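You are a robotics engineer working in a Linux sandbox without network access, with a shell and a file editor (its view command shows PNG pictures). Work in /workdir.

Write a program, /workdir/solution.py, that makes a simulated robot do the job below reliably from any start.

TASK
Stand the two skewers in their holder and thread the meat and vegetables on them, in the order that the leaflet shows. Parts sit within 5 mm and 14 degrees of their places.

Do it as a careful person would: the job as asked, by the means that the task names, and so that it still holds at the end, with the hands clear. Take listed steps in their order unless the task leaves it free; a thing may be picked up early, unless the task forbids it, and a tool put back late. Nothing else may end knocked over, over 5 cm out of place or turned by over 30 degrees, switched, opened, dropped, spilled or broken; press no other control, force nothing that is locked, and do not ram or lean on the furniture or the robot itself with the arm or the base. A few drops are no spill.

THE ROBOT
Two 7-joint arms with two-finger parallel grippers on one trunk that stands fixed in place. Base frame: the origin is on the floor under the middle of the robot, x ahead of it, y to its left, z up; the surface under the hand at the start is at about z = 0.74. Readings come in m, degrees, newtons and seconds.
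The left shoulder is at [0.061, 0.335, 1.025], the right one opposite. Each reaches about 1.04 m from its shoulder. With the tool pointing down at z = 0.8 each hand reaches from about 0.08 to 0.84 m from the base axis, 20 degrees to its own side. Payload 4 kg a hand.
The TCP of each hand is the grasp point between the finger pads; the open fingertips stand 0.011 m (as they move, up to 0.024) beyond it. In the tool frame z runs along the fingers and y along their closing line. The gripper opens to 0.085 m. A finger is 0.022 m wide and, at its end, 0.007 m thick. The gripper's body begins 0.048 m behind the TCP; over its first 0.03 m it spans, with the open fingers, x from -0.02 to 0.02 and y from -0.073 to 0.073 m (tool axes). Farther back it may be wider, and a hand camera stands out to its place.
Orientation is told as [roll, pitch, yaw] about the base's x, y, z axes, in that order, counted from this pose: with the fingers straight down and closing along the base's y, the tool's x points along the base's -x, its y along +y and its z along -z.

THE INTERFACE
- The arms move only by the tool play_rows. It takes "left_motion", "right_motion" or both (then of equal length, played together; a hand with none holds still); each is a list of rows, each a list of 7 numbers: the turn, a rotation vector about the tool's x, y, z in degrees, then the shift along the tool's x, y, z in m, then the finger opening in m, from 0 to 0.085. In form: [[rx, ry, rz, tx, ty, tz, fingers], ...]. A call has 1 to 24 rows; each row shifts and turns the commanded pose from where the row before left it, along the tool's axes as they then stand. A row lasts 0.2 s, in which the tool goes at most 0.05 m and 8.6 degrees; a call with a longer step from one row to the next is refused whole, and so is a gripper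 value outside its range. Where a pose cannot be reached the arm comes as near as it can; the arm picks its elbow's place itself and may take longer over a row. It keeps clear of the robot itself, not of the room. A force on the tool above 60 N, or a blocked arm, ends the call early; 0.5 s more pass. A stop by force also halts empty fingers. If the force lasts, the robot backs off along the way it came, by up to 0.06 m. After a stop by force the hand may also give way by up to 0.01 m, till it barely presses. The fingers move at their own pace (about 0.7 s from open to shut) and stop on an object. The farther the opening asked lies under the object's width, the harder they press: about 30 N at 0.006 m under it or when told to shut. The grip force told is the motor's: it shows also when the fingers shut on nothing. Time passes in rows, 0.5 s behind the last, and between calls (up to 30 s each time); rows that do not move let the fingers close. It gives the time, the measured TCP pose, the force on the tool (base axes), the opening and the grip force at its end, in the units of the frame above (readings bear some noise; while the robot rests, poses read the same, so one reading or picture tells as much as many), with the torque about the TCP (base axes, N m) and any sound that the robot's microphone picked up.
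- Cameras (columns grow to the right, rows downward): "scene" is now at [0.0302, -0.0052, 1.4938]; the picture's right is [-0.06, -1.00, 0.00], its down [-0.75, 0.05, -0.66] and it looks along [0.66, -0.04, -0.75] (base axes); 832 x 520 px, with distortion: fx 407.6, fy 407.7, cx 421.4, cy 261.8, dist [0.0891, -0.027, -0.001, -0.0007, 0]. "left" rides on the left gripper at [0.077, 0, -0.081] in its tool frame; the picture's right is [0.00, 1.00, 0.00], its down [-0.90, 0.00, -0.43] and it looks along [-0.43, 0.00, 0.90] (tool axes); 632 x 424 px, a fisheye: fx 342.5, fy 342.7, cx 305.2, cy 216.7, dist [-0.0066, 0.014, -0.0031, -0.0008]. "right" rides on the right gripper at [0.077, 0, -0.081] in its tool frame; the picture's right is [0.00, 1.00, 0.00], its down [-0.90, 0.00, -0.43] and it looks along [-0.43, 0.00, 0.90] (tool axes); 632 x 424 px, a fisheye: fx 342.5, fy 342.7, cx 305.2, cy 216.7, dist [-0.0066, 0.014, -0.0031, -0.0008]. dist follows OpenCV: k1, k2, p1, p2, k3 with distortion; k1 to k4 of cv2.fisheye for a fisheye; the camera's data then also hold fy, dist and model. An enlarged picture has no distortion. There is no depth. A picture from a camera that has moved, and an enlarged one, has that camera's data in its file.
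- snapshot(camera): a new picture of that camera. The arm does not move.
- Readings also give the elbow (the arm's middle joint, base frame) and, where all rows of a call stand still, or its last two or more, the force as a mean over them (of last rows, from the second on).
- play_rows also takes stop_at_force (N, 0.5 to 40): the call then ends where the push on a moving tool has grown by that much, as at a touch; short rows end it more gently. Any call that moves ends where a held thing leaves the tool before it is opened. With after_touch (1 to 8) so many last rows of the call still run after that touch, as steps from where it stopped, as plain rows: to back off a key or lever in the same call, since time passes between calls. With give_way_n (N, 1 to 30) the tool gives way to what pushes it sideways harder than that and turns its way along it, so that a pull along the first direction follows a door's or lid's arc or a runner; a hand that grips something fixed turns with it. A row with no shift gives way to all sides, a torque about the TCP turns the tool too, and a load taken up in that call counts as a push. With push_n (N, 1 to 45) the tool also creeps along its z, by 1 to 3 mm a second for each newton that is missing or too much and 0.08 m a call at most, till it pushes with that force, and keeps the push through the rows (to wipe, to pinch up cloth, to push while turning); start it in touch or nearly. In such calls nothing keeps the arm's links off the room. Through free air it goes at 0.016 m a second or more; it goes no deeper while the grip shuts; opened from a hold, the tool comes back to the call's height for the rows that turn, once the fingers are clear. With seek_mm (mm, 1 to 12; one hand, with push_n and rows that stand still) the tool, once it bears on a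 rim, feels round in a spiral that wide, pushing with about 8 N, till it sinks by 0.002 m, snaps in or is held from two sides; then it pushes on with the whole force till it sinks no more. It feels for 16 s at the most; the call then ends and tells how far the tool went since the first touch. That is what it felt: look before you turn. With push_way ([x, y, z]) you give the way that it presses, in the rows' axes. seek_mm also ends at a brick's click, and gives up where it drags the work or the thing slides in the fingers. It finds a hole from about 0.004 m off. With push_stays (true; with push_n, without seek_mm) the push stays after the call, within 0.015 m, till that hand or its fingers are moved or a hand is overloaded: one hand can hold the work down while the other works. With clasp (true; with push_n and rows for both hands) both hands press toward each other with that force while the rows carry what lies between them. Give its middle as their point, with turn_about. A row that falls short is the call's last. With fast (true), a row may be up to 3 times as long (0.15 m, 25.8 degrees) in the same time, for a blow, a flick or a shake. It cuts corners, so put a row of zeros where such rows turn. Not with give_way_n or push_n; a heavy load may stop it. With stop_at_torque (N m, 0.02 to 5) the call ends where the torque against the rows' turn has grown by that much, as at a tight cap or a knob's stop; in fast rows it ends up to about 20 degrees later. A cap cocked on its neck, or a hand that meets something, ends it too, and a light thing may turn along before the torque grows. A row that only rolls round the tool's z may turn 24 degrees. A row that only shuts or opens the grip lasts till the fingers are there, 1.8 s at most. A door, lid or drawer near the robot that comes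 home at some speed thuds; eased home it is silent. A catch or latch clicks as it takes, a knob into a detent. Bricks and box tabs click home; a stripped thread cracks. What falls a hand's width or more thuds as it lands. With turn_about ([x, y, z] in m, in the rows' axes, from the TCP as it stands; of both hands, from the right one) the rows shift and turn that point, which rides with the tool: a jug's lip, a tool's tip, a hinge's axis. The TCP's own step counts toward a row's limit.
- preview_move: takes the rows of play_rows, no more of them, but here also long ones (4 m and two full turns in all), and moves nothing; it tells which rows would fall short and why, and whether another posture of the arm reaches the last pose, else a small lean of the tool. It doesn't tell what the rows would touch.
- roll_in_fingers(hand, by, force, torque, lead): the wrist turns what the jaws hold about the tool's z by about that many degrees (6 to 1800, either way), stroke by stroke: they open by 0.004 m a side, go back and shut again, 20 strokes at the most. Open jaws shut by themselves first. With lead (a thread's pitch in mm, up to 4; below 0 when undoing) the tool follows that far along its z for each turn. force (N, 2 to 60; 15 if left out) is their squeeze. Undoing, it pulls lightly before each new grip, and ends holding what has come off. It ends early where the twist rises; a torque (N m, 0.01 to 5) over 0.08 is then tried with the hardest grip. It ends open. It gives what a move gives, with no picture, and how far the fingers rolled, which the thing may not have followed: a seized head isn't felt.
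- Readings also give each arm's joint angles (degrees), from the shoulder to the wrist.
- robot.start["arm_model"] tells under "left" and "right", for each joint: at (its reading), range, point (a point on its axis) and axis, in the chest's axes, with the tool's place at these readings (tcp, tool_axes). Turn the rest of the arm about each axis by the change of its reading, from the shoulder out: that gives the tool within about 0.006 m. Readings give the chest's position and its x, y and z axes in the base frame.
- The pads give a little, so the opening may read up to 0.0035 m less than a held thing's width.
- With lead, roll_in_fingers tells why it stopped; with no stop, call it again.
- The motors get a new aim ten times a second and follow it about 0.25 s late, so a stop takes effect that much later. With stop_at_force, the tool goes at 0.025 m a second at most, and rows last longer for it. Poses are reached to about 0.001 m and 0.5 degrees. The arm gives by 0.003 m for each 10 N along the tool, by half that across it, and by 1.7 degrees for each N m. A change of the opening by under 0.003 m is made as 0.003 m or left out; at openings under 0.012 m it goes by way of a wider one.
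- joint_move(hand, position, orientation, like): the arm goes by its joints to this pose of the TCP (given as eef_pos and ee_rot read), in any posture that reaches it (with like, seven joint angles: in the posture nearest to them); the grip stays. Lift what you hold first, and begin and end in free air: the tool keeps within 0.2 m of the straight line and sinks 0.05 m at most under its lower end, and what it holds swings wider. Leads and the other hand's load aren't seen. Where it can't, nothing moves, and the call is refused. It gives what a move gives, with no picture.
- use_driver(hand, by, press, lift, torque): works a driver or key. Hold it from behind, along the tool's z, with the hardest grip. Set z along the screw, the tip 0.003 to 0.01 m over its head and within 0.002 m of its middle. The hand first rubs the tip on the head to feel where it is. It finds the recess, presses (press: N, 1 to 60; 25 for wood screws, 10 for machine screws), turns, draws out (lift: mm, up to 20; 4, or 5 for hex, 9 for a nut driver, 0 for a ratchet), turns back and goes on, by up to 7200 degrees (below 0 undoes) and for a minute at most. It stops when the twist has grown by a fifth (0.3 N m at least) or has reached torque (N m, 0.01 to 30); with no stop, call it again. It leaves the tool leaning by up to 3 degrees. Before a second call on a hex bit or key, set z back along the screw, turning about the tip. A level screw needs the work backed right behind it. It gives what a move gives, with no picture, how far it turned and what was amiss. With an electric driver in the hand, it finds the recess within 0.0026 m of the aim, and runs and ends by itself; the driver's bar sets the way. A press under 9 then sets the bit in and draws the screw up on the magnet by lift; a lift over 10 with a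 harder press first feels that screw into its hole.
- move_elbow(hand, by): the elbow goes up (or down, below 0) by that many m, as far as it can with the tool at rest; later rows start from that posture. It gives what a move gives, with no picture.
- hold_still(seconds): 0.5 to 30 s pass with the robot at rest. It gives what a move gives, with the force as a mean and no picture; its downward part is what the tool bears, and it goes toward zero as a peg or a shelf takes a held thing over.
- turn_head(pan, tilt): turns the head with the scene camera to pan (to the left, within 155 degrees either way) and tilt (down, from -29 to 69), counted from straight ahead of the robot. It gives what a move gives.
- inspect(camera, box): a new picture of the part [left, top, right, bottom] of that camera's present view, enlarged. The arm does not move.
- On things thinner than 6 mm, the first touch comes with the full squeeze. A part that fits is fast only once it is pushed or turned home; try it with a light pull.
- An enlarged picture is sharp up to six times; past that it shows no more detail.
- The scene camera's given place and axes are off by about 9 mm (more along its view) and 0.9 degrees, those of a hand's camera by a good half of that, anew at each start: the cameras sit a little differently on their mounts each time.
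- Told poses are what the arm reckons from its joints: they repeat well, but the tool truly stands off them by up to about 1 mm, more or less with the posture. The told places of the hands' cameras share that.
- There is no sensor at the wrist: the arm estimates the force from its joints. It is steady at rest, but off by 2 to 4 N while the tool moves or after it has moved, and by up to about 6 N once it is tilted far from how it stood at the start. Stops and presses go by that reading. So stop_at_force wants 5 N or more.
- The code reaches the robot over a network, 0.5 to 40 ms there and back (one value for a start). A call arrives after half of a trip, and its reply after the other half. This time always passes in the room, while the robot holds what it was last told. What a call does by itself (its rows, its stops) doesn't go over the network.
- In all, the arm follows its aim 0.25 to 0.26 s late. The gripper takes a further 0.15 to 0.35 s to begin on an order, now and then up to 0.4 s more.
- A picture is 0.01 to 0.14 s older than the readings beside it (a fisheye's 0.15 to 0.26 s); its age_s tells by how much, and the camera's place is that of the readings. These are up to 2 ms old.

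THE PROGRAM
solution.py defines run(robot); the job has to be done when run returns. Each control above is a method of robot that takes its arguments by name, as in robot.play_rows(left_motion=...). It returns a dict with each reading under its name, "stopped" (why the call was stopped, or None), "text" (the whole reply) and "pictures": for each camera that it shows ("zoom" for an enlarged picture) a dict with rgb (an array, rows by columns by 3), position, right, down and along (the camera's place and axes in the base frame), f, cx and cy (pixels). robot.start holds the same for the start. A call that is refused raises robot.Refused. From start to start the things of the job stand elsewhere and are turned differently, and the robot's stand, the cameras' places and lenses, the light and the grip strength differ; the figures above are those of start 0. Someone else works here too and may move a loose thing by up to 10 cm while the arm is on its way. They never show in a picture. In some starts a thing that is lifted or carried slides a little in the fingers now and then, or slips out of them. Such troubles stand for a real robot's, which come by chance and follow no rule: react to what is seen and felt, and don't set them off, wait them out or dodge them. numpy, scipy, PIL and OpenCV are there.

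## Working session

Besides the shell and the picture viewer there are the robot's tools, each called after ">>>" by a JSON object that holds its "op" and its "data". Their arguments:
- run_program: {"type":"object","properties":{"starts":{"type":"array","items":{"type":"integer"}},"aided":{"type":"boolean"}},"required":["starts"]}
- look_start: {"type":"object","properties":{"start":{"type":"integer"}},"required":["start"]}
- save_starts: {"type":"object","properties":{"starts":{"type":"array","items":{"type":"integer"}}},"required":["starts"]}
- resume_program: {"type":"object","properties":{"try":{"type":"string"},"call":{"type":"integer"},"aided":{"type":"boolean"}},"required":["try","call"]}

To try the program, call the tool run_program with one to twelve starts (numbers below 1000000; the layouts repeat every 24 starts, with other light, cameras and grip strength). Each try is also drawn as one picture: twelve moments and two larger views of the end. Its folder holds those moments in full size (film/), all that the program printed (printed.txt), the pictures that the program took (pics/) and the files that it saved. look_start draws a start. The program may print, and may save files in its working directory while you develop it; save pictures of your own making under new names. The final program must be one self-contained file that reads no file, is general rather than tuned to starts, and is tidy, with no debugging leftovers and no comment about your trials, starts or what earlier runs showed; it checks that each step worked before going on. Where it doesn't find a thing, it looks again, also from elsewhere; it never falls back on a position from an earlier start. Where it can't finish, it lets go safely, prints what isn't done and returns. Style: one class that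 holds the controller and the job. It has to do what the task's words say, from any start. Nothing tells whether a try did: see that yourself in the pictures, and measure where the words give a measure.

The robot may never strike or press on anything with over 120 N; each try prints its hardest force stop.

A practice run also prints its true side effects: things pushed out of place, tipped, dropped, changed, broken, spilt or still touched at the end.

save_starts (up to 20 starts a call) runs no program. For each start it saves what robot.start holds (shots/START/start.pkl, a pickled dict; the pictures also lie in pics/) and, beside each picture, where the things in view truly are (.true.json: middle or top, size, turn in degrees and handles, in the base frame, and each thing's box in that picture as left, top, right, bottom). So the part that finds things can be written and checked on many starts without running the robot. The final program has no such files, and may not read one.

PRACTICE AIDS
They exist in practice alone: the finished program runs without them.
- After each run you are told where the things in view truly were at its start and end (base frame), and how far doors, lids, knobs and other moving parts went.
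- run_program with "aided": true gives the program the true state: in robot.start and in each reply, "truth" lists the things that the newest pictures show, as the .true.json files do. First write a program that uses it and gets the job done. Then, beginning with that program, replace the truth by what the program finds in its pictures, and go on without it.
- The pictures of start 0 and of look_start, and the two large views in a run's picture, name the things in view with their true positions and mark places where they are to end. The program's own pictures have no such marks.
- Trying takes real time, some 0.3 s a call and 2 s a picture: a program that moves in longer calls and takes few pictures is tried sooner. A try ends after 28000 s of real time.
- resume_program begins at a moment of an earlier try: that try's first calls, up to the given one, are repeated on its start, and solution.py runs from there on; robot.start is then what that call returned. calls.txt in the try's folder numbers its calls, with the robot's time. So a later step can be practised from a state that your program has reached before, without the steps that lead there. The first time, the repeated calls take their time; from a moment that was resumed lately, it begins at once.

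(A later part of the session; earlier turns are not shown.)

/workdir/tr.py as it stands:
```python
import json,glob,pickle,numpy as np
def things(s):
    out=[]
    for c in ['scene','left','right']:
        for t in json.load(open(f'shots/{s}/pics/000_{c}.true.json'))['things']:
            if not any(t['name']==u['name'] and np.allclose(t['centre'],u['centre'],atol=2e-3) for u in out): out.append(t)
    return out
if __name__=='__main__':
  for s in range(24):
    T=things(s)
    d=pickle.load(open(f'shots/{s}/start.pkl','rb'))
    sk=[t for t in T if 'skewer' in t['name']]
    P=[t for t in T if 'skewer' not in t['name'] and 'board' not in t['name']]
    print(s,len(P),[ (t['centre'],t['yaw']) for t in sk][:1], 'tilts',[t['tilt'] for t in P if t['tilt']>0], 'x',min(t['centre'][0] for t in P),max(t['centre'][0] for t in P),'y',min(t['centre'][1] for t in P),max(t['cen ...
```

```bash
cd /workdir && sed -n 1,78p src/core.py && sed -n 318,632p src/core.py
```

```text
"""Stands the two skewers in their holder and threads the food on them, layer by layer.

Lengths are in metres and angles in degrees. A pose is [x, y, z, yaw, roll, tilt]: at yaw 180 the
hand's camera faces away from the robot, and a positive tilt leans the fingers to the camera's side.
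"""
from itertools import islice, product
from types import SimpleNamespace

import cv2
import numpy as np
from scipy.optimize import least_squares
from scipy.signal import fftconvolve
from scipy.spatial.transform import Rotation

# The leaflet's order, from the guard up. Each hand serves the skewer on its own side.
RECIPE = {'left': ('lamb', 'onion', 'lamb', 'pepper', 'lamb'),
          'right': ('chicken', 'pepper', 'chicken', 'tomato', 'chicken')}
SIDE = {'left': 1, 'right': -1}
OTHER = {'left': 'right', 'right': 'left'}

# Food: half sizes (along the slot, across it, along the hole) and the roundness of the outline.
FOOD = {'lamb': (np.array([.0170, .0148, .0140]), 1.26),
        'chicken': (np.array([.0175, .0152, .0135]), 1.37),
        'pepper': (np.array([.0154, .0161, .0100]), 1.55),
        'onion': (np.array([.0163, .0152, .0090]), 1.40),
        'tomato': (np.array([.0170, .0170, .0145]), 1.70)}
SLOT = np.array([.00345, .00166])

# Colours as stretches of log chroma round white: direction, least and greatest strength.
COLOURS = {'plain': (0, 0, .02), 'table': (-76, .11, .17), 'blue': (134, .4, .8),
           'rest': (-45, .28, .36), 'handle': (-56, .40, .55), 'chicken': (-66, .42, 1.),
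           'yellow': (-76, .8, 1.5), 'lamb': (-2, .35, 1.3), 'tomato': (-29, .85, 1.5),
           'pepper': (-129, .35, 1.4), 'onion': (43, .17, 1.2)}
SHADED = {'lamb': 'rest', 'tomato': 'lamb', 'chicken': 'handle'}
WHITE_FROM_TABLE = np.array([-.03, .12])
UNSEEN = 255

# What a search or a fit raises where a picture shows too little.
POOR_PICTURE = (ValueError, IndexError, cv2.error)

# Heights, and sizes of the holder and the skewers.
TABLE = .74
REST, PLATE, BOARD, BARS, RIM = TABLE + .004, TABLE + .006, TABLE + .012, TABLE + .022, TABLE + .041
SOCKET_OFFSET = .06
HANDLE, HANDLE_RADIUS, GUARD, GRIP_AT, LENGTH = .052, .007, .061, .085, .214
BLADE_WIDE, BLADE_THIN = .006, .0025
BLADE_WIDTHS = np.arange(.0025, .007, .0005)
TIP = PLATE + LENGTH
LEAFLET_WIDTH, LEAFLET_SLOPE = .43, 2.1
WALL = .71

# The robot.
SHOULDER = {hand: np.array([.061, .335 * side, 1.025]) for hand, side in SIDE.items()}
UPPER_ARM, FOREARM, WRIST = .42, .314, .3095
CAMERA_PLACE = np.array([.0775, 0, -.081])
CAMERA_LEAN = 25.5
STRAIGHT = np.array([0., 15, 0, 105, 0, 0, 0])
ELBOW_PLAY = .07
OPEN = .085
PAD = .011
PINCH = 5.5
SQUEEZE = {'lamb': .0045, 'chicken': .0045, 'pepper': .0045, 'onion': .0045, 'tomato': .0058}
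THREAD_TILT = 60
HOVER = .045

# The left hand's poses for calibrating: x and y from the holder, height, yaw from straight ahead, tilt.
TOUR = ((-.1, .12, .14, 40, 22), (-.14, .06, .16, 0, 5), (-.14, .08, .14, -55, 20), (-.05, .12, .12, -100, 50),
        (-.16, .1, .15, -120, 0), (-.16, .12, .16, -160, -10))

# The map of the table.
CELL = .002
MAP_ORIGIN = np.array([.36, -.9])
MAP = np.stack(np.meshgrid(np.arange(340), np.arange(900), indexing='ij'), -1) * CELL + MAP_ORIGIN

UP = np.array([0., 0, 1])
DOWN_AXES = np.diag([-1., 1, -1])




class Cook:
    """The robot's controller and the job. A step that fails raises RuntimeError and is tried anew."""

    def __init__(self, robot):
        self.robot = robot
        self.troubles = (RuntimeError, robot.Refused, *POOR_PICTURE)
        self.now = robot.start
        self.arms = robot.start['arm_model']
        self.chest = np.array(robot.start['chest position'])
        self.lenses = dict(robot.start['pictures'])
        leaning = spin((0, 1, 0), -CAMERA_LEAN) @ spin(UP, 90)
        self.mounts = {'left': (CAMERA_PLACE, leaning), 'right': (CAMERA_PLACE, leaning),
                       'scene': (np.zeros(3), np.eye(3))}
        self.whites = {}
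        self.opening = {hand: OPEN for hand in SIDE}
        self.yaw = {hand: 180 - side * self.joints(hand)[6] for hand, side in SIDE.items()}
        self.parked = {}
        self.raised = {hand: STRAIGHT for hand in SIDE}
        self.holder = None
        self.sockets = {}
        self.occupied = set()
        self.standing = set()
        self.unchecked = set()
        self.blades = {}
        self.threaded = {hand: [] for hand in SIDE}
        self.held = {}
        self.ground = np.full(MAP.shape[:2], TABLE, np.float32)
        self.pieces = []
        self.laid = {}
        self.skewers = []
        self.berths = []
        self.failures = 0
        self.random = np.random.default_rng(0)

    # ---- Arms ----------------------------------------------------------------------------------

    def joints(self, hand):
        return np.array(self.now[hand + '_joint angles'], float)

    def pose(self, hand):
        turned = Rotation.from_euler('xyz', self.now[hand + '_ee_rot'], degrees=True).as_matrix()
        return make_pose(self.now[hand + '_eef_pos'], turned @ DOWN_AXES, self.yaw[hand])

    @staticmethod
    def easy_yaw(hand, position):
        """The yaw at which the wrist is untwisted."""
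        return 180 + bearing(position - SHOULDER[hand])

    def kinematics(self, hand, joints):
        """The TCP, the tool's axes, the Jacobian and the elbow at some joint angles."""
        arm = self.arms[hand]
        turned, moved, lines = np.eye(3), self.chest, []
        for axis, point, change in zip(arm['axis'], arm['point'], joints - arm['at']):
            axis, point = turned @ axis, turned @ point + moved
            lines.append((axis, point))
            turn = spin(axis, change)
            turned, moved = turn @ turned, turn @ (moved - point) + point
        tcp = turned @ arm['tcp'] + moved
        directions, points = np.array(lines).transpose(1, 0, 2)
        jacobian = np.vstack([np.cross(directions, tcp - points).T, directions.T])
        return tcp, turned @ np.transpose(arm['tool_axes']), jacobian, points[3]

    @staticmethod
    def top_elbow(hand, wrist):
        """Where the elbow is when it is as high as it can be."""
        distance = min(np.linalg.norm(wrist - SHOULDER[hand]), UPPER_ARM + FOREARM - .001)
        along = unit(wrist - SHOULDER[hand])
        foot = (UPPER_ARM ** 2 - FOREARM ** 2 + distance ** 2) / (2 * distance)
        return SHOULDER[hand] + along * foot + unit(UP - along * along[2]) * np.sqrt(UPPER_ARM ** 2 - foot ** 2)

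    def off_walls(self, point, margin):
        return self.holder is None or abs(point[1] - self.holder[1]) < WALL - margin

    def comfortable(self, hand, pose):
        """A quick test of whether the arm is likely to reach a pose."""
        fingers = axes(pose)[:, 2]
        wrist = pose[:3] - WRIST * fingers
        return (.31 < np.linalg.norm(wrist - SHOULDER[hand]) < .715 and self.off_walls(wrist, .14)
                and abs(pose[3] - self.easy_yaw(hand, wrist)) < 160
                and angle(wrist - self.top_elbow(hand, wrist), fingers) < 108)

    def rehearse(self, hand, joints, way, raising=False):
        """Follows a way with the least joint motion, as the arm does, if need be raising the elbow at
        each of its poses. Gives the steps with their joint angles, or None if a joint comes near its
        stop or the arm near a wall or the parked other arm."""
        low, high = np.transpose(self.arms[hand]['range']) + [[6, 6, 6, 15, 6, 6, 6], [-6] * 7]
        low, high = np.minimum(low, joints), np.maximum(high, joints)
        other = self.parking(OTHER[hand])
        other_wrist = other[:3] - WRIST * axes(other)[:, 2]
        other_arm = np.vstack([np.linspace(other[:3], other_wrist, 5),
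                               np.linspace(other_wrist, self.top_elbow(OTHER[hand], other_wrist), 5)])
        chances = [(way[0], True)] * 20 if raising and np.abs(joints - self.raised[hand]).max() > 1 else []
        for a, b in zip(way, way[1:]):
            chances += [(pose, False) for pose in subdivide([a, b], .042, 7)[1:]] + [(b, True)] * 20 * raising
        elbow = self.kinematics(hand, joints)[3]
        steps = [SimpleNamespace(pose=way[0], joints=joints, elbow=elbow, swung=False)]
        for pose, may_swing in chances:
            wrist, before = pose[:3] - WRIST * axes(pose)[:, 2], elbow
            rise = self.top_elbow(hand, wrist) - elbow
            if may_swing and not (np.linalg.norm(rise) > .058 if steps[-1].swung
                                  else np.linalg.norm(rise) > ELBOW_PLAY and abs(joints[5]) > 6):
                continue
            for aim, swing in (((steps[-1].pose + pose) / 2, may_swing), (pose, False), (pose, False)):
                tcp, tool_axes, jacobian, elbow = self.kinematics(hand, joints)
                inverse = np.linalg.solve(jacobian @ jacobian.T + 1e-5 * np.eye(6), jacobian).T
                error = np.r_[aim[:3] - tcp, cv2.Rodrigues(axes(aim) @ tool_axes.T)[0][:, 0]]
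                joints = joints + np.degrees(inverse @ error)
                if swing:
                    gain = np.r_[np.cross(jacobian[3:, :3].T, elbow - SHOULDER[hand]) @ rise, np.zeros(4)]
                    joints = joints + 8 * unit(gain - inverse @ jacobian @ gain)
            own = np.array([pose[:3], (pose[:3] + wrist) / 2, wrist, elbow])
            outward = (elbow[1] - before[1]) * SIDE[hand] > .001
            overshoot = elbow + (elbow - before) / 2
            if (np.linalg.norm(error[:3]) > .004 or (joints < low).any() or (joints > high).any()
                    or elbow[2] < 1 or (outward and not self.off_walls(overshoot, .11))
                    or (self.holder is not None
                        and np.linalg.norm(own[:, None] - other_arm, axis=2).min() < .15)):
                return None
            if may_swing and steps[-1].swung:
                steps.pop()
            steps.append(SimpleNamespace(pose=pose, joints=joints, elbow=elbow, swung=may_swing))
        return steps

    @staticmethod
    def ways(start, goal, detours):
        """Ways between two poses: straight, over what is in between, then with detours."""
        def at(pose, z):
            return shifted(pose, UP * max(0, z - pose[2]))

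        yield [start, goal]
        for z in (.86, .94, 1.02):
            if z > goal[2]:
                yield [start, at(goal, z), goal]
            if z > start[2]:
                yield [start, at(start, z), goal]
            if z > max(start[2], goal[2]):
                yield [start, at(start, z), at(goal, z), goal]
        random = np.random.default_rng(0)
        for count in range(detours):
            z = (.9, 1.03)[count % 2]
            via = at((start + goal) / 2, z) + random.normal(0, (.04, .06, .01, 30, 0, 0))
            via[[0, 5]] = min(via[0], .64), random.uniform(0, 65)
            yield [start, at(start, z), via, at(goal, z), goal] if count % 4 > 1 else [start, via, goal]

    def route(self, hand, goal, body, then=(), after=None, detours=4):
        """A free way to a pose from which the arm can go on through some further poses, or None.
        It starts where the arm is, or else where another route ends."""
        start, joints = (after.end, after.joints) if after else (self.pose(hand), self.joints(hand))
        heights = self.heights(after and after.taken)
        least = min(.01, clearance(heights, start, body) - .001)

        def free(pose):
            leaving = np.linalg.norm((pose - start)[:3]) < .07 or np.allclose(pose[:2], start[:2])
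            return clearance(heights, pose, body) >= (least if leaving else .01)

        for way in self.ways(start, goal, detours) if clearance(heights, goal, body) > .01 else ():
            if not all(map(free, subdivide(way, .015, 5))):
                continue
            for raising in (False, True):
                steps = self.rehearse(hand, joints, subdivide(way, .3, 40) if raising else way, raising)
                rest = steps and self.rehearse(hand, steps[-1].joints, [goal, *then])
                if rest:
                    return SimpleNamespace(steps=steps[1:], joints=rest[-1].joints, end=rest[-1].pose, taken=None)
        return None

    def move(self, hand, way, touch=None, step=.045):
        """Plays a way. With a touch force it ends at a touch, and tells whether it did."""
        poses = subdivide([self.pose(hand), *way], step, 7.5)
        opening = self.opening[hand]
        rows = [[*Rotation.from_matrix(axes(a).T @ axes(b)).as_rotvec(degrees=True),
                 *((b - a)[:3] @ axes(a)), opening] for a, b in zip(poses, poses[1:])]
        rows += [[0, 0, 0, 0, 0, 0, opening]] * 2
        for first in range(0, len(rows), 24):
            self.play(hand, rows[first:first + 24], **({'stop_at_force': touch} if touch else {}))
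            self.yaw[hand] = poses[min(first + 12, len(poses) - 1)][3]
            self.yaw[hand] = self.pose(hand)[3]
            stopped = self.now['stopped']
            short = stopped or 'out of reach' in self.now['text']
            if hand in self.held and 'left the tool' in (stopped or ''):
                self.fingers(hand, opening)
            if hand in self.held and not self.holding(hand):
                del self.held[hand]
                raise RuntimeError('what the %s hand carried slipped out' % hand)
            if stopped and touch:
                return True
            if short:
                raise RuntimeError('the %s arm fell short: %s' % (hand, stopped or 'out of reach'))
        return False

    def play(self, hand, rows, **options):
        self.now = self.robot.play_rows(**{hand + '_motion': np.array(rows, float).tolist()}, **options)

    def settle(self, hand, goal):
        """Corrects a hand's pose till it reads as the goal."""
        for _ in range(3):
            error = goal - self.pose(hand)
            if np.abs(error[:2]).max() < .00035 and abs(error[2]) < .001 and np.abs(error[3:]).max() < .6:
                break
            self.move(hand, [goal])

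    def body(self, hand, opening=None):
        points = gripper(self.opening[hand] if opening is None else opening)
        return np.vstack([points, self.held[hand].points]) if hand in self.held else points

    def follow(self, hand, steps):
        """Plays rehearsed steps and tells whether the arm kept to them. The stages are short near a
        wall, and where the wrist is nearly straight and the elbow hard to foresee."""
        stage = []
        for step, following in zip(steps, steps[1:] + [None]):
            if step.swung:
                self.raise_elbow(hand)
            else:
                stage.append(step.pose)
                if following and not following.swung and (
                        len(stage) < 2 or (abs(following.joints[5]) > 20 and self.off_walls(following.elbow, .14))):
                    continue
                if not self.rehearse(hand, self.joints(hand), [self.pose(hand), *stage]):
                    return False
                self.move(hand, stage)
                stage = []
            elbow = self.kinematics(hand, self.joints(hand))[3]
            astray = elbow - step.elbow
            if (np.linalg.norm(astray) > .025 or np.abs(step.joints - self.joints(hand)).max() > 15
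                    or (astray[1] * SIDE[hand] > .005 and not self.off_walls(elbow, .115))):
                return False
        return True

    def travel(self, hand, goal, then=(), detours=40):
        """Goes to a pose by a free way, planning anew where the arm strays; tells whether it got there."""
        for _ in range(15):
            route = self.route(hand, goal, self.body(hand), then, detours=detours)
            if not route or self.follow(hand, route.steps):
                return bool(route)
        return False

    def go(self, hand, goal, opening=None, then=()):
        """Sets the fingers, if an opening is given, and goes to a pose."""
        if opening is not None and abs(opening - self.opening[hand]) > .0005:
            self.fingers(hand, opening)
        if not self.travel(hand, goal, then):
            if not self.untwist(hand):
                self.withdraw(hand)
            if not self.travel(hand, goal, then):
                raise RuntimeError('the %s arm has no free way' % hand)

    def withdraw(self, hand):
        """Feels a short way up and out of a place from which the map shows no free one."""
        pose, heights, body = self.pose(hand), self.heights(), self.body(hand)

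        def merit(goal):
            return (bool(self.rehearse(hand, self.joints(hand), [pose, goal])),
                    min(clearance(heights, goal, body), .03), -np.linalg.norm((goal - self.parking(hand))[:3]))

        goals = [shifted(pose, .05 * unit(np.array([x, y, 1]))) for x, y in product((-1.5, 0, 1.5), repeat=2)]
        self.move(hand, [max(goals, key=merit)], touch=7)

    def raise_elbow(self, hand):
        pose = self.pose(hand)
        top = self.top_elbow(hand, pose[:3] - WRIST * axes(pose)[:, 2])
        elbow = np.array(self.now[hand + '_elbow'])
        if np.linalg.norm(top - elbow) > ELBOW_PLAY:
            self.now = self.robot.move_elbow(hand=hand, by=float(top[2] - elbow[2]))
        self.raised[hand] = self.joints(hand)

    def parking(self, hand):
        """A pose high up on the hand's own side, out of the scene camera's sight of the table."""
        y = .32 * SIDE[hand] if self.holder is None else self.holder[1] + .43 * SIDE[hand]
        return np.array([.67, y, 1.05, 180, 0, 22])

    def park(self, hand):
        """Takes a hand to its parking pose, with the wrist untwisted and the elbow up."""
        def twisted(joints):
            return joints[5] < 0 or abs(joints[4]) > 85

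        goal = self.parking(hand)
        for _ in range(3):
            if np.linalg.norm((self.pose(hand) - goal)[:3]) < .01 and not twisted(self.joints(hand)):
                break
            route = self.route(hand, goal, self.body(hand))
            if not route or twisted(route.joints):
                self.untwist(hand)
            self.go(hand, goal)
            self.raise_elbow(hand)
        self.parked[hand] = self.joints(hand)

    def untwist(self, hand):
        """Straightens the wrist high over the table, where its joints can turn back with the tool at
        rest; tells whether there was a way there."""
        tcp, tool_axes = self.kinematics(hand, STRAIGHT)[:2]
        for turn in (0, -45, 45, -90, 90, -135, 135):
            goal = make_pose(tcp, tool_axes @ spin(UP, turn), 180)
            if self.travel(hand, goal, detours=12):
                self.raise_elbow(hand)
                orientation = Rotation.from_matrix(tool_axes @ DOWN_AXES).as_euler('xyz', degrees=True)
                self.now = self.robot.joint_move(hand=hand, position=tcp.tolist(), orientation=orientation.tolist(),
                                                 like=STRAIGHT.tolist())
                self.yaw[hand] = 180
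                return True
        return False

    def fingers(self, hand, opening):
        self.opening[hand] = opening
        self.play(hand, [[0, 0, 0, 0, 0, 0, opening]])

    def holding(self, hand):
        return self.now[hand + '_grip_force'] > 1.2 and self.now[hand + '_grip_width'] > .0013

    # ---- Cameras -------------------------------------------------------------------------------

    def turn_head(self, pan):
        self.robot.turn_head(pan=float(pan), tilt=48.)
        self.now = self.robot.hold_still(seconds=.5)
```

```bash
cd /workdir && sed -n 632,885p src/core.py
```

```text
    def carrier(self, camera):
        """Place and axes of what a camera rides on."""
        if camera == 'scene':
            told = self.lenses[camera]
            turned = Rotation.from_matrix(np.transpose([told['right'], told['down'], told['along']]))
            return np.array(told['position']), turned.as_matrix()
        pose = self.pose(camera)
        return pose[:3], axes(pose)

    def lens(self, camera, picture):
        """A view: a picture with its camera's optics and calibrated place."""
        view = SimpleNamespace(
            camera=camera, rgb=picture['rgb'], carrier=self.carrier(camera), classes=None,
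            model=picture.get('model'), dist=np.array(picture.get('dist', ())),
            focal=np.array([picture['f'], picture.get('fy', picture['f'])]),
            centre=np.array([picture['cx'], picture['cy']]))
        self.mount(view)
        return view

    def mount(self, view):
        (place, turned), (offset, leaning) = view.carrier, self.mounts[view.camera]
        view.place, view.axes = place + turned @ offset, turned @ leaning

    def snapshot(self, camera):
        picture = self.robot.snapshot(camera=camera)['pictures'][camera]
        self.lenses[camera] = picture
        return self.lens(camera, picture)

    def zoom(self, camera, points, margin):
        """An enlarged picture of some points and what lies within a margin of them."""
        whole = self.lens(camera, self.lenses[camera])
        around = np.atleast_2d(points)[:, None] + margin * np.vstack([whole.axes.T[:2], -whole.axes.T[:2]])
        pixels = project(whole, around.reshape(-1, 3))
        size = whole.rgb.shape[1::-1]
        low, high = np.clip(pixels.min(0), 0, size), np.clip(pixels.max(0), 0, size)
        if (high - low).min() < 12:
            raise RuntimeError('a place is out of the %s camera\'s sight' % camera)
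        box = [int(value) for value in (*low, *high)]
        return self.lens(camera, self.robot.inspect(camera=camera, box=box)['pictures']['zoom'])

    def classes(self, view):
        if view.classes is None:
            view.classes = classify(view.rgb, self.whites[view.camera])
        return view.classes

    def share(self, view, points, *colours):
        """The share of some points at which a view shows one of some colours."""
        return coloured(sample(view, self.classes(view), points[None], False), *colours).mean()

    def plan_view(self, views, z):
        """The colours that the views show on the map's cells, taken to lie at a height."""
        chart = np.full(MAP.shape[:2], UNSEEN, np.uint8)
        for view in views:
            seen = sample(view, self.classes(view), lifted(MAP, z), False, UNSEEN)
            chart = np.where(chart == UNSEEN, seen, chart)
        return chart

    def balance(self, views, bare):
        """Takes a camera's white from cells where the table is mostly bare."""
        rgb = np.vstack([sample(view, view.rgb, lifted(MAP, TABLE))[bare] for view in views])
        self.whites[views[0].camera] = np.median(chroma(rgb[rgb.max(1) > 70]), 0) + WHITE_FROM_TABLE

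    def calibrate(self, views):
        """Fits the three cameras' mounts so that their rays to the same marks meet."""
        grid = lattice(self.holder[:2] - (.25, .34), self.holder[:2] + (.14, .34), .0006)
        grid = lifted(grid.reshape(-1, len(np.unique(grid[:, 0])), 2), BOARD)
        marks = []
        for view in views:
            flat = sample(view, view.rgb, grid)
            lit = cv2.erode((flat.max(2) > 45).astype(np.uint8), disc(4))
            keys, looks = cv2.SIFT_create(2500, contrastThreshold=.01).detectAndCompute(
                cv2.cvtColor(flat, cv2.COLOR_RGB2GRAY), lit)
            small = [key.size < 12 for key in keys]
            spots = np.float32([key.pt for key in keys])[small]
            points = grid[0, 0] + np.outer(spots[:, 0], grid[0, 1] - grid[0, 0]) \
                + np.outer(spots[:, 1], grid[1, 0] - grid[0, 0])
            marks.append((points, looks[small], (points - view.place) @ view.axes))
        pairs = []
        for i, j in product(range(len(views)), repeat=2):
            if i < j and views[i].camera != 'scene':
                for best, second in cv2.BFMatcher().knnMatch(marks[i][1], marks[j][1], k=2):
                    a, b = marks[i][0][best.queryIdx], marks[j][0][best.trainIdx]
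                    if (best.distance < .75 * second.distance and np.linalg.norm(a - b) < .04
                            and angle(a - views[i].place, b - views[j].place) > 9):
                        pairs.append((i, j, unit(marks[i][2][best.queryIdx]), unit(marks[j][2][best.trainIdx])))
        if len(pairs) < 300:
            raise RuntimeError('too few marks to calibrate the cameras')
        first, second, rays, other_rays = map(np.array, zip(*pairs))
        nominal = dict(self.mounts)

        def misses(changes):
            for (camera, (offset, leaning)), change in zip(nominal.items(), changes.reshape(3, 6)):
                self.mounts[camera] = offset + change[:3] / 1000, leaning @ spin(change[3:], 1)
            for view in views:
                self.mount(view)
            place, turned = np.array([v.place for v in views]), np.array([v.axes for v in views])
            a, b = np.einsum('nij,nj->ni', turned[first], rays), np.einsum('nij,nj->ni', turned[second], other_rays)
            base = place[second] - place[first]
            lever = np.sqrt((np.cross(base, a) ** 2 + np.cross(base, b) ** 2).sum(1))
            pixels = 340 * (base * np.cross(a, b)).sum(1) / lever
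            return np.r_[pixels, changes * np.tile(np.repeat([.02, .2], 3), 3)]

        changes = np.zeros(18)
        for scale in (3, .4):
            changes = least_squares(misses, changes, loss='cauchy', f_scale=scale).x
        if np.median(np.abs(misses(changes))) > 1:
            self.mounts = nominal
            raise RuntimeError('the cameras\' pictures do not agree')

    # ---- The table -----------------------------------------------------------------------------

    def on_holder(self, points):
        """Places given in the holder's frame, whose y runs from the right socket to the left one."""
        return np.asarray(points) @ spin(UP, self.holder[2])[:2, :2].T + self.holder[:2]

    def holder_area(self, low, high):
        return footprint(self.on_holder(list(product(*zip(low, high)))))

    def find_holder(self, views):
        """Matches the plate and its two labels; gives the holder's x, y and yaw."""
        chart = self.plan_view(views, PLATE)
        layers = [coloured(chart, 'plain'), coloured(chart, 'lamb'), coloured(chart, 'yellow', 'chicken')]
        offsets = np.stack(np.meshgrid(*[np.arange(-70, 71) * CELL] * 2, indexing='ij'), -1)
        best = (0,)
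        for yaw in range(-24, 25, 3):
            x, y = np.moveaxis(offsets @ spin(UP, yaw)[:2, :2], -1, 0)
            plate = (np.abs(x) < .04) & (np.abs(y) < .11)
            border = (np.abs(x) < .055) & (np.abs(y) < .125) & ~plate
            labels = [(np.abs(x + .026) < .01) & (np.abs(y - side * SOCKET_OFFSET) < .03) for side in (1, -1)]
            shapes = [plate / plate.sum() - border / border.sum()] + [.5 * label / label.sum() for label in labels]
            score = sum(fftconvolve(layer, shape[::-1, ::-1], 'same') for layer, shape in zip(layers, shapes))
            if score.max() > best[0]:
                best = (score.max(), *MAP.reshape(-1, 2)[score.argmax()], yaw)
        if best[0] < .7:
            raise RuntimeError('the holder is not to be seen')
        return np.array(best[1:])

    def find_socket(self, views, guess):
        """Finds a socket's middle by the circles of its bore and its rim."""
        step = .0002
        offsets = np.stack(np.meshgrid(*[np.arange(-120, 121) * step] * 2, indexing='ij'), -1)
        around = (offsets[..., 0] + 1j * offsets[..., 1])[55:-55, 55:-55]
        score = 0
        for z, radius in ((RIM - .003, .0077), (RIM, .0113)):
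            edges = 0
            for view in views:
                grey = sample(view, view.rgb, lifted(guess + offsets, z)).mean(2, dtype=np.float32)
                along_x, along_y = np.gradient(cv2.GaussianBlur(np.log(grey + 8), (0, 0), 1))
                slope = (along_x + 1j * along_y) * (cv2.erode(grey, disc(4)) > 0)
                edges = edges + slope ** 2 / (np.abs(slope) ** 1.5 + 1e-4)
            ring = np.exp(-((np.abs(around) - radius) / .00025) ** 2 - 2j * np.angle(around))
            score = score + fftconvolve(edges, ring / np.abs(ring).sum(), 'valid').real
        if score.max() < 3 * score.std():
            raise RuntimeError('a socket is not to be seen')
        return guess + (np.array(np.unravel_index(score.argmax(), score.shape)) - 55) * step

    def table_views(self):
        """The table's two halves in the scene camera, with the hands out of the way."""
        for hand in SIDE:
            self.park(hand)
        halves = [lattice((.47, y, TABLE), (.97, y + .58, TABLE), 1) for y in self.holder[1] + np.array([0, -.58])]
        return [self.zoom('scene', corners, .015) for corners in halves]

    def prepare(self):
        """Finds the holder, then looks at it from many sides to calibrate the cameras."""
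        for hand in SIDE:
            self.raise_elbow(hand)
        for hand in SIDE:
            self.park(hand)
        if self.failures:
            self.turn_head(self.random.uniform(-20, 20))
        view = self.snapshot('scene')
        self.balance([view], (MAP[..., 0] > .5) & (np.abs(MAP[..., 1]) < .6))
        self.holder = self.find_holder([view])
        self.turn_head(bearing(self.holder))
        self.snapshot('scene')
        scene = self.table_views()
        self.balance(scene, (MAP[..., 0] > .5) & (np.abs(MAP[..., 1] - self.holder[1]) < .6))
        self.chart(scene)
        views = []
        for hand, side in SIDE.items():
            for x, y, z, yaw, tilt in TOUR:
                x, y = self.holder[:2] + (x, y * side) + self.random.normal(0, .01 * bool(self.failures), 2)
                goal = np.array([x, y, TABLE + z, 180 + yaw * side, 0, tilt])
                if self.travel(hand, goal, detours=4):
                    views.append(self.snapshot(hand))
            self.park(hand)
        if min(sum(view.camera == hand for view in views) for hand in SIDE) < 5:
            raise RuntimeError('too few views to calibrate the cameras')
        details = [self.zoom('scene', lifted(self.on_holder((-.07, y)), TABLE), .13) for y in (.15, 0, -.15)]
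        self.calibrate(views + details)
        for view in scene:
            self.mount(view)
        bare = cv2.erode(coloured(self.plan_view(scene, TABLE), 'table'), disc(8)) > 0
        bare &= self.holder_area((-.22, -.3), (.1, .3))
        for hand in SIDE:
            self.balance([view for view in views if view.camera == hand], bare)
        self.holder = self.find_holder(scene)
        sockets = {hand: self.find_socket(views, self.on_holder((0, side * SOCKET_OFFSET)))
                   for hand, side in SIDE.items()}
        line = sockets['left'] - sockets['right']
        if abs(np.linalg.norm(line) - 2 * SOCKET_OFFSET) > .003:
            raise RuntimeError('the sockets were not found at their distance')
        self.holder = np.r_[sockets['right'] + line / 2, bearing(line) - 90]
        self.sockets = sockets

    def chart(self, views):
        """Draws the heights of what stays in its place: boards, rest, holder and leaflet."""
        low, high = self.plan_view(views, TABLE), self.plan_view(views, BOARD)
        bare = opened(coloured(low, 'table'), 6)
        front = MAP[np.argmax(bare.sum(1) > .6 * bare.sum(1).max()), 0, 0]
        table = footprint(places(np.vstack(blobs(bare)[:4]))) & (MAP[..., 0] > front + .015)
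        plate = self.holder_area((-.04, -.11), (.04, .11))
        free = table & ~self.holder_area((-.05, -.12), (.075, .12))
        self.ground = np.full(MAP.shape[:2], TABLE, np.float32)
        for colour in ('plain', 'blue'):
            for outline in blobs(opened(coloured(low, colour) & coloured(high, colour) & free, 7)):
                if cv2.contourArea(outline) * CELL ** 2 > .02 and places(outline)[:, 0].max() < self.holder[0] + .2:
                    self.ground[filled(low.shape, cv2.boxPoints(cv2.minAreaRect(outline))) > 0] = BOARD
        for outline in blobs(opened(closed(coloured(low, 'rest', 'handle'), 4) & free, 8))[:1]:
            corners = places(cv2.boxPoints(cv2.minAreaRect(outline)))
            long, short = sorted((corners[1] - corners[0], corners[2] - corners[1]), key=np.linalg.norm)[::-1]
            if np.linalg.norm(long) > .15:
                self.ground[footprint(corners)] = REST
                for end in (1, -1):
                    bar = [corners.mean(0) + unit(long) * end * a + short * b for a in (.057, .084) for b in (-.5, .5)]
                    self.ground[footprint(bar)] = BARS
        self.ground[plate] = PLATE
        for side in SIDE.values():
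            self.ground[footprint(self.on_holder((0, side * SOCKET_OFFSET)), .0115)] = RIM
        behind = self.holder_area((.08, -.55), (.4, .55)) & (cv2.dilate(self.ground, disc(9)) == TABLE)
        paper = MAP[opened(coloured(low, 'plain') & behind, 2) > 0]
        if len(paper) * CELL ** 2 > .005:
            table &= ~self.chart_leaflet(paper)
        self.pieces, self.skewers = [], []
        return table

    def chart_leaflet(self, paper):
        """Draws the leaning leaflet behind the sharpest straight front edge of some places; gives its cells."""
        def front(yaw):
            depths = paper @ spin(UP, yaw)[:2, 0]
            steps = np.convolve(np.bincount((depths / .0005).astype(int)), np.repeat([1, -1], 16))
            return steps.max(), spin(UP, yaw)[:2, :2], (steps.argmax() - 15) * .0005 - .004

        _, frame, foot = max(map(front, range(-20, 21)), key=lambda found: found[0])
        points, (depth, aside) = paper @ frame, np.moveaxis(MAP @ frame, -1, 0)
        edge = points[(points[:, 0] > foot) & (points[:, 0] < foot + .06), 1]
        right, left = min(edge.min(), edge.max() - LEAFLET_WIDTH), edge.max()
        leaflet = (depth > foot) & (aside > right - .01) & (aside < left + .01)
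        self.ground[leaflet] = TABLE + np.minimum(.025 + LEAFLET_SLOPE * (depth[leaflet] - foot), .275)
        return leaflet

    def find_pieces(self, views, table):
```

```bash
cd /workdir && cat src/devwrap.py && cat rs.py && cat b.sh && cat fake.py | head -80
```

```text
# ======================= dev wrapper (not part of the final program) =======================
import contextlib as _cl, pickle as _pk, time as _tm, traceback as _tb, copy as _cp, builtins as _bi
np.set_printoptions(suppress=True, precision=4, linewidth=200)
_LOG = []; _T0 = _tm.time(); _OPT = {}
def _fmt(v):
    if isinstance(v, SimpleNamespace):
        return '{' + ' '.join('%s=%s' % (k, _fmt(x)) for k, x in vars(v).items() if k in ('kind', 'centre', 'flat', 'hand', 'pose', 'hold', 'width', 'cost', 'put_tilt', 'middle', 'way', 'socket', 'camera', 'laid', 'strength') and not (k == 'centre' and hasattr(v, 'rgb'))) + (' tilt=%.0f yaw=%.0f' % (angle(v.axes[:, 2], UP), bearing(v.axes[:, 0])) if hasattr(v, 'kind') and v.axes is not None else '') + '}'
    if isinstance(v, np.ndarray):
        if v.shape == (6,): return '[%.1f %.1f %.1f|%.0f %.0f %.0f]' % (*(v[:3] * 1e3), *v[3:])
        return '[' + ' '.join('%.1f' % x for x in v.ravel() * 1e3) + ']' if v.size <= 3 else 'arr'
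    if isinstance(v, (list, tuple)): return '(' + ', '.join(_fmt(x) for x in v[:12]) + ')'
    return '%.4f' % v if isinstance(v, float) else str(v)
def _wrap(name, after=None, before=True):
    f = getattr(Cook, name)
    def g(self, *a, **k):
        if before: print('%.0f/%.0f > %s' % (self.now['t'], _tm.time() - _T0, name), *[_fmt(x) for x in a])
        r = f(self, *a, **k)
        if after: after(self, r, *a, **k)
        return r
    setattr(Cook, name, g)
def _truth(self, name, near):
    T = [t for t in getattr(self, '_tr', None) or [] if name in t['name']]
    if not T: return ''
    t = min(T, key=lambda t: np.linalg.norm(np.array(t['centre']) - near)); return 'TRUE %s err %s yaw %s tilt %s' % (t['centre'], _fmt(near - t['centre']), t['yaw'], t['tilt'])
def _pic(self, r, *a, **k):
    v = _cp.copy(r); v.rgb = None; v.classes = None; _LOG.append(dict(view=v, t=self.now['t'], white=self.whites.get(r.camera)))
    print('   pic', len(_LOG) - 1, r.camera, r.rgb.shape[:2])
def _mv(self, r, hand, way, touch=None, step=.045):
    e = self.pose(hand) - way[-1]; n = self.now
    extra = [l for l in n['text'].split('\n') if not l.startswith(('t:', 'left_', 'right_', 'chest', 'head')) and 'allow a turn' not in l and not l.startswith('stop')]
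    print('   mv %.0f' % n['t'], hand[0], len(way), _fmt(way[-1]), 'err', _fmt(e[:3]), 'q', np.round(self.joints(hand)).astype(int), 'ey %.2f' % n[hand + '_elbow'][1], 'g %.1f %.1f' % (n[hand + '_grip_width'] * 1e3, n[hand + '_grip_force']), 'STOP' if n['stopped'] else '')
def _play(self, r, hand, rows, **k):
    n = self.now
    if n['stopped'] or any(w in n['text'] for w in ('out of reach', 'leant', 'thud', 'sound')): print('   !!', [l[:110] for l in n['text'].split('\n') if not l.startswith(('t:', 'left_', 'right_', 'chest', 'head')) and 'allow a turn' not in l], 'F', n[hand + '_wrist_force'], 'g', n[hand + '_grip_width'], n[hand + '_grip_force'])
    if 'leant' in n['text']: _TROUBLE.append('KNOCK %.0f' % n['t'])
_wrap('snapshot', _pic, False); _wrap('zoom', _pic, False); _wrap('move', _mv, False); _wrap('play', _play, False)
_wrap('fingers', lambda s, r, h, *o: print('   fingers', h[0], _fmt(o), s.now[h + '_grip_width'], s.now[h + '_grip_force']), False)
_wrap('raise_elbow', lambda s, r, h: 'elbow' in s._last and print('   elbow %.0f' % s.now['t'], h, np.round(s.joints(h)).astype(int), s.now[h + '_elbow']), False)
_wrap('prepare', lambda s, r: print('  holder', s.holder, s.sockets, {c: _fmt(m[0] - (0 if c == 'scene' else CAMERA_PLACE)) for c, m in s.mounts.items()}, s.whites))
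_wrap('survey', lambda s, r, w: print('  ', ' '.join('%s%s' % (p.kind[:2], np.round(p.centre[:2] * 1e3).astype(int)) for p in s.pieces), _fmt(s.skewers)))
_wrap('examine', lambda s, r, p: print('  ', _fmt(p), _truth(s, p.kind, p.centre)))
_wrap('examine_skewer', lambda s, r, k: print('  ', _fmt(k), _truth(s, 'beech', k.middle + k.way * (LENGTH - HANDLE) / 2)))
for _n in ('plan_move', 'plan_standing', 'plan_laying', 'skewer_in_hand'): _wrap(_n, lambda s, r, *a: print('  %.0f ->' % (_tm.time() - _T0), _fmt(r)))
_wrap('slot_in_hand', lambda s, r, h, k, e: print('   slot', _fmt(r), 'change', _fmt(r - e), _truth(s, k, s.pose(h)[:3] + axes(s.pose(h)) @ r - UP * FOOD[k][0][2])), False)
_wrap('find_blade', lambda s, r, h: print('  blade', _fmt(s.blades[h]), 'vs socket', _fmt(s.blades[h] - s.sockets[h])))
_go = Cook.go
def _g(self, hand, goal, opening=None, then=()):
    t = _tm.time(); _go(self, hand, goal, opening, then)
_raise = Cook.raise_elbow
def _r(self, hand): self._last = ''; _raise(self, hand)
Cook.raise_elbow = _r
_wrap('untwist', lambda s, r, h: print('   untwisted %.0f' % s.now['t'], np.round(s.joints(h)).astype(int), _fmt(s.pose(h))))
_wrap('follow', lambda s, r, h, st: r or print('   strayed'), False)
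_wrap('share', lambda s, r, *a: print('   share %.2f' % r), False)
for _n in ('take', 'put', 'thread', 'stand', 'insert', 'recover', 'square'): _wrap(_n)
_stripe = stripe; _STR = []
def stripe(view, start, end, widths, span):
    r = _stripe(view, start, end, widths, span)
    if len(widths) > 2 and span > .003: print('   stripe %.3f' % r[0], _fmt(r[1] - (start + end) / 2))
    elif len(widths) == 2: _STR.append(r[0])
    if len(_STR) == 18: print('   stripes %.2f %.2f' % (max(_STR[::2]), max(_STR[1::2]))); _STR.clear()
    return r
class _Spy:
    def __init__(s, robot): s.r = robot; s.start = robot.start; s.Refused = robot.Refused; s.cook = None
    def __getattr__(s, n):
        f = getattr(s.r, n)
        def g(**k):
            r = f(**k); s.cook._last = n
            if n in ('snapshot', 'inspect') and r.get('truth'): s.cook._tr = r['truth']
            return r
        return g
_persist = Cook.persist
def _p(self, done, step, *a):
    if _OPT.get('stop') and _OPT['stop'](self): return False
    def st(*a):
        d = {k: v for k, v in vars(self).items() if k not in ('robot', 'now', 'lenses')}; d['now'] = {k: v for k, v in self.now.items() if k != 'pictures'}
        d['lenses'] = {c: {**p, 'rgb': np.zeros(p['rgb'].shape[:2] + (0,), np.uint8)} for c, p in self.lenses.items()}; d['ground'] = None
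        _STATES.append(_pk.dumps(d))
        try: step(*a)
        except RuntimeError as e: _TROUBLE.append('%.0f %s' % (self.now['t'], e)); print('TROUBLE', end=' '); raise
    return _persist(self, done, st, *a)
Cook.persist = _p; _TROUBLE = []; _STATES = []
def run(robot):
    spy = _Spy(robot); c = spy.cook = Cook(spy); err = ''
    with open('out.txt', 'w', buffering=1) as f, _cl.redirect_stdout(f):
        try: c.run()
        except BaseException: err = _tb.format_exc(); print(err)
        finally: _pk.dump(_LOG, open('views.pkl', 'wb')); _pk.dump(_STATES, open('states.pkl', 'wb'))
    print('t %.0f real %.0f pics %d' % (c.now['t'], _tm.time() - _T0, len(_LOG)), 'standing', len(c.standing), 'threaded', [len(v) for v in c.threaded.values()], _TROUBLE[:14], err[-400:])
"""restore(run,start,t): a Cook in the logged state of the step that was running at time t, with that step's survey."""
from vw import *
from fake import *
import re
from types import SimpleNamespace as NS
def restore(run,start,t):
    st=[pickle.loads(s) for s in pickle.load(open(rd(run,start)+'/states.pkl','rb'))]
    d=[s for s in st if s['now']['t']<=t][-1]; L=open(rd(run,start)+'/out.txt').read().split('\n')
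    i=[i for i,l in enumerate(L) if '> survey' in l and int(l.split('/')[0])<=t][-1]
    p=[int(x.split()[1]) for x in L[i:i+300] if x.startswith('   pic') and 'scene' in x][:2]
    f=Fake(start); c=C.Cook(f); g=c.ground; vars(c).update({k:v for k,v in d.items() if k not in('ground','now')}); c.ground=g
    last={}
    for l in L:
        m=re.match(r'   mv (\d+) (.) .* q \[([^\]]*)\]',l) or re.match(r'   elbow (\d+) (.)\w+ \[([^\]]*)\]',l)
        if m and int(m[1])<=t: last['left' if m[2]=='l' else 'right']=np.array(m[3].split(),float)
    f.q.update(last); f.k.arms=c.arms; c.now=f.reply()
    for h in C.SIDE: c.yaw[h]=180
    V=views(run,start,p); S=[V[i] for i in p]; tb=c.chart(S); c.find_pieces(S,tb)
    if len(c.standing)<2: c.find_skewers(S,tb)
    return f,c,S
def show(c,S,extra=None):
    im=np.clip((c.heights()-.738)*6000,0,255).astype(np.uint8)
    flat=np.max([C.sample(v,v.rgb,C.lifted(C.MAP,C.TABLE)) for v in S],0)
    cv2.imwrite('v/a.png',np.vstack([flat[::-1,::-1],np.dstack([im]*3)[::-1,::-1]])[:,:,::-1])
#!/bin/bash
# dev build: core + logging wrapper + optional extra line
cat src/core.py src/devwrap.py > solution.py; echo "$1" >> solution.py; python3 -c "import ast;ast.parse(open('solution.py').read())"
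"""Kinematic stand-in for the robot: no pictures, no contacts."""
import os,sys,pickle,copy,numpy as np,cv2
sys.path.insert(0,'/workdir/src')
import core as C
from scipy.spatial.transform import Rotation
from tr import things
np.set_printoptions(suppress=True,precision=3,linewidth=200)
class Refused(Exception): pass
class Fake:
    Refused=Refused
    def __init__(s,n,now=None):
        s.start=pickle.load(open(f'/workdir/shots/{n%24}/start.pkl','rb')); s.k=C.Cook(s)
        now=now or s.start
        s.q={h:np.array(now[h+'_joint angles'],float) for h in C.SIDE}; s.t=0; s.w={h:.085 for h in C.SIDE}; s.hit=[]; s.jm=0; w=float(os.environ.get('W',1)); s.W=np.array([1,1,1,1,w,w,w]); s.y0=y0of(n); s.wall=0; s.rng=np.random.default_rng(n)
    def reply(s):
        r={'t':s.t,'stopped':None,'text':''}
        for h in C.SIDE:
            p,R,J,e=s.k.kinematics(h,s.q[h])
            r.update({h+'_eef_pos':p,h+'_ee_rot':Rotation.from_matrix(R@C.DOWN_AXES).as_euler('xyz',degrees=True),h+'_joint angles':s.q[h].copy(),h+'_elbow':e,h+'_grip_width':max(s.w[h],.0025 if abs(p[2]-.89)<.001 and abs(R[2,2]+.5)<.01 and not (os.environ.get('ASKEW') and s.rng.random()<.5) else .006),h+'_grip_force':30. if s.w[h]==0 else 7.5*(s.w[h]==.028),h+'_wrist_force':[0,0,0]})
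        return r
    def track(s,h,p,R,q=None):
        q=s.q[h] if q is None else q
        for _ in range(3):
            tp,tR,J,e=s.k.kinematics(h,q); err=np.r_[p-tp,cv2.Rodrigues(R@tR.T)[0][:,0]]
            JW=J/s.W; q=q+np.degrees(JW.T@np.linalg.solve(J@JW.T+1e-5*np.eye(6),err))
        return q
    def play_rows(s,left_motion=None,right_motion=None,**k):
        h='left' if left_motion else 'right'; p,R,_,_=s.k.kinematics(h,s.q[h])
        for r in left_motion or right_motion:
            for _ in range(2):
                p=p+R@np.array(r[3:6])/2 if _==0 else p+d; d=R@np.array(r[3:6])/2 if _==0 else d
                R=R@C.spin(r[:3],.5); s.q[h]=s.track(h,p,R)
            lo,hi=np.transpose(s.k.arms[h]['range'])
            if (s.q[h]<lo).any() or (s.q[h]>hi).any(): s.hit.append((h,s.q[h].round()))
            s.wall=max(s.wall,abs(s.k.kinematics(h,s.q[h])[3][1]-s.y0))
            s.w[h]=r[6]; s.t+=.2
        s.t+=.5; return s.reply()
    def move_elbow(s,hand,by):
        h=hand; p,R,J,e=s.k.kinematics(h,s.q[h]); z=e[2]+by; lo,hi=np.transpose(s.k.arms[h]['range'])
        for _ in range(150 if abs(s.q[h][5])>3 else 0):
            _,_,J,e=s.k.kinematics(h,s.q[h]); n=np.linalg.svd(J)[2][-1]
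            c=[s.track(h,p,R,s.q[h]+n*g) for g in (2,-2)]; c=[q for q in c if (q>lo).all() and (q<hi).all()]
            if not c: break
            q=min(c,key=lambda q:abs(s.k.kinematics(h,q)[3][2]-z))
            if abs(s.k.kinematics(h,q)[3][2]-z)>abs(e[2]-z)-float(os.environ.get('E',.0006)): break
            s.q[h]=q
        s.t+=1.5; return s.reply()
    def joint_move(s,hand,position,orientation,like):
        R=Rotation.from_euler('xyz',orientation,degrees=True).as_matrix()@C.DOWN_AXES; q=np.array(like,float)
        for _ in range(5): q=s.track(hand,np.array(position),R,q)
        s.q[hand]=q; s.t+=8; s.jm+=1; return s.reply()
    def hold_still(s,seconds): s.t+=seconds; return s.reply()
def y0of(n): return round([t for t in things(n%24) if 'beech' in t['name']][0]['centre'][1]+.003,2)
def cook(n):
    f=Fake(n); c=C.Cook(f); return f,c
def furnish(c,n):
    y0=y0of(n); c.holder=np.array([.72,y0,0.]); c.sockets={h:np.array([.72,y0+.06*s]) for h,s in C.SIDE.items()}
    g=c.ground; g[C.footprint([(.535,y0-.1),(.625,y0-.1),(.625,y0+.1),(.535,y0+.1)])]=C.REST
    for h in C.SIDE: g[C.footprint(c.sockets[h],.0115)]=C.RIM
    l=C.footprint([(.86,y0-.22),(1.1,y0-.22),(1.1,y0+.2),(.86,y0+.2)]); g[l]=.74+np.minimum(.025+2.1*.002*l.cumsum(0),.275)[l]
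def qs(c,h): return str(np.round(c.joints(h)).astype(int))
```

```bash
cd /workdir && ./b.sh "_OPT['stop']=lambda s: s.holder is not None and s.now['t']>60" && tail -1 solution.py && grep -n "def persist" -A 60 src/core.py
```

```text
_OPT['stop']=lambda s: s.holder is not None and s.now['t']>60
1755:    def persist(self, done, step, *arguments):
1756-        """Repeats a step till something is done; tells whether it was."""
1757-        self.failures, troubled = 0, False
1758-        for _ in range(50):
1759-            if done() or self.failures > 15:
1760-                break
1761-            try:
1762-                if troubled:
1763-                    self.recover()
1764-                troubled = False
1765-                step(*arguments)
1766-            except self.troubles as trouble:
1767-                print(trouble)
1768-                self.failures += 1
1769-                troubled = True
1770-        return done()
1771-
1772-    def cook(self):
1773-        """Does the job's steps in order; gives what isn't done, or None."""
1774-        if not self.persist(lambda: bool(self.sockets), self.prepare):
1775-            return 'the holder was not found, so nothing is done'
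1776-        for count in (1, 2):
1777-            if not self.persist(lambda: len(self.standing) >= count, self.advance_skewer):
1778-                return 'only %d of the skewers stand, and no food is threaded' % len(self.standing)
1779-        for layer, hand in product(range(5), SIDE):
1780-            kind = RECIPE[hand][layer]
1781-            if not self.persist(lambda: len(self.threaded[hand]) > layer, self.advance_piece, hand, kind):
1782-                return 'not threaded: %s' % {h: RECIPE[h][len(self.threaded[h]):] for h in SIDE}
1783-        return None
1784-
1785-    def run(self):
1786-        undone = self.cook()
1787-        try:
1788-            self.recover()
1789-            for hand in SIDE:
1790-                self.park(hand)
1791-        except self.troubles as trouble:
1792-            print(trouble)
1793-        print('Not done: ' + undone if undone else 'Both skewers stand and are threaded.')
1794-
1795-
1796-def run(robot):
1797-    Cook(robot).run()
```

>>> {"op": "run_program", "data": {"starts": [111], "aided": true}}

```text
start 111: the program ran to its end; ended at 666 s after 491 calls; force stops 0; side effects: none; picture: runs/044_start111/film.png
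truly, at the start (base frame, m): beech-handled skewer middle [0.556, -0.053, 0.759], turned 180.0 degrees; beech-handled skewer middle [0.604, -0.053, 0.759], turned -180.0 degrees; lamb cube middle [0.639, 0.177, 0.766], turned 35.0 degrees; onion chunk middle [0.739, -0.03, 0.755], turned -111.0 degrees; lamb cube middle [0.687, 0.273, 0.766], turned 88.0 degrees; pepper chunk middle [0.501, -0.219, 0.75], turned -97.0 degrees; lamb cube middle [0.693, 0.405, 0.754], turned 69.0 degrees; chicken cube middle [0.574, 0.096, 0.754], turned -91.0 degrees; pepper chunk middle [0.787, -0.385, 0.762], turned 84.0 degrees; chicken cube middle [0.753, 0.302, 0.765], turned 160.0 degrees; small tomato middle [0.599, -0.426, 0.766], turned 21.0 degrees; chicken cube middle [0.719, 0.045, 0.76], turned -124.0 degrees; white prep board middle [0.649, 0.227, 0.746], turned -97.0 degrees
truly, at the end (base frame, m): beech-handled skewer middle [0.556, -0.053, 0.759], turned 180.0 degrees; beech-handled skewer middle [0.604, -0.053, 0.759], turned -180.0 degrees; lamb cube middle [0.639, 0.177, 0.766], turned 35.0 degrees; onion chunk middle [0.739, -0.03, 0.755], turned -111.0 degrees; lamb cube middle [0.687, 0.273, 0.766], turned 88.0 degrees; pepper chunk middle [0.501, -0.219, 0.75], turned -97.0 degrees; lamb cube middle [0.693, 0.405, 0.754], turned 69.0 degrees; chicken cube middle [0.574, 0.096, 0.754], turned -91.0 degrees; pepper chunk middle [0.787, -0.385, 0.762], turned 84.0 degrees; chicken cube middle [0.753, 0.302, 0.765], turned 160.0 degrees; small tomato middle [0.599, -0.426, 0.766], turned 21.0 degrees; chicken cube middle [0.719, 0.045, 0.76], turned -124.0 degrees; blue prep board middle [0.701, -0.364, 0.746], turned -88.0 degrees; white prep board middle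 [0.649, 0.227, 0.746], turned -97.0 degrees
t 666 real 866 pics 176 standing 0 threaded [0, 0] ['59 too few views to calibrate the cameras', '97 too few views to calibrate the cameras', '138 too few views to calibrate the cameras', '179 too few views to calibrate the cameras', '221 too few views to calibrate the cameras', '259 too few views to calibrate the cameras', '300 too few views to calibrate the cameras', '341 too few views to calibrate the cameras', '381 too few views to calibrate the cameras', '422 too few views to calibrate the cameras', '463 too few views to calibrate the cameras', '503 too few views to calibrate the cameras', '544 too few views to calibrate the cameras', '583 too few views to calibrate the cameras']
```

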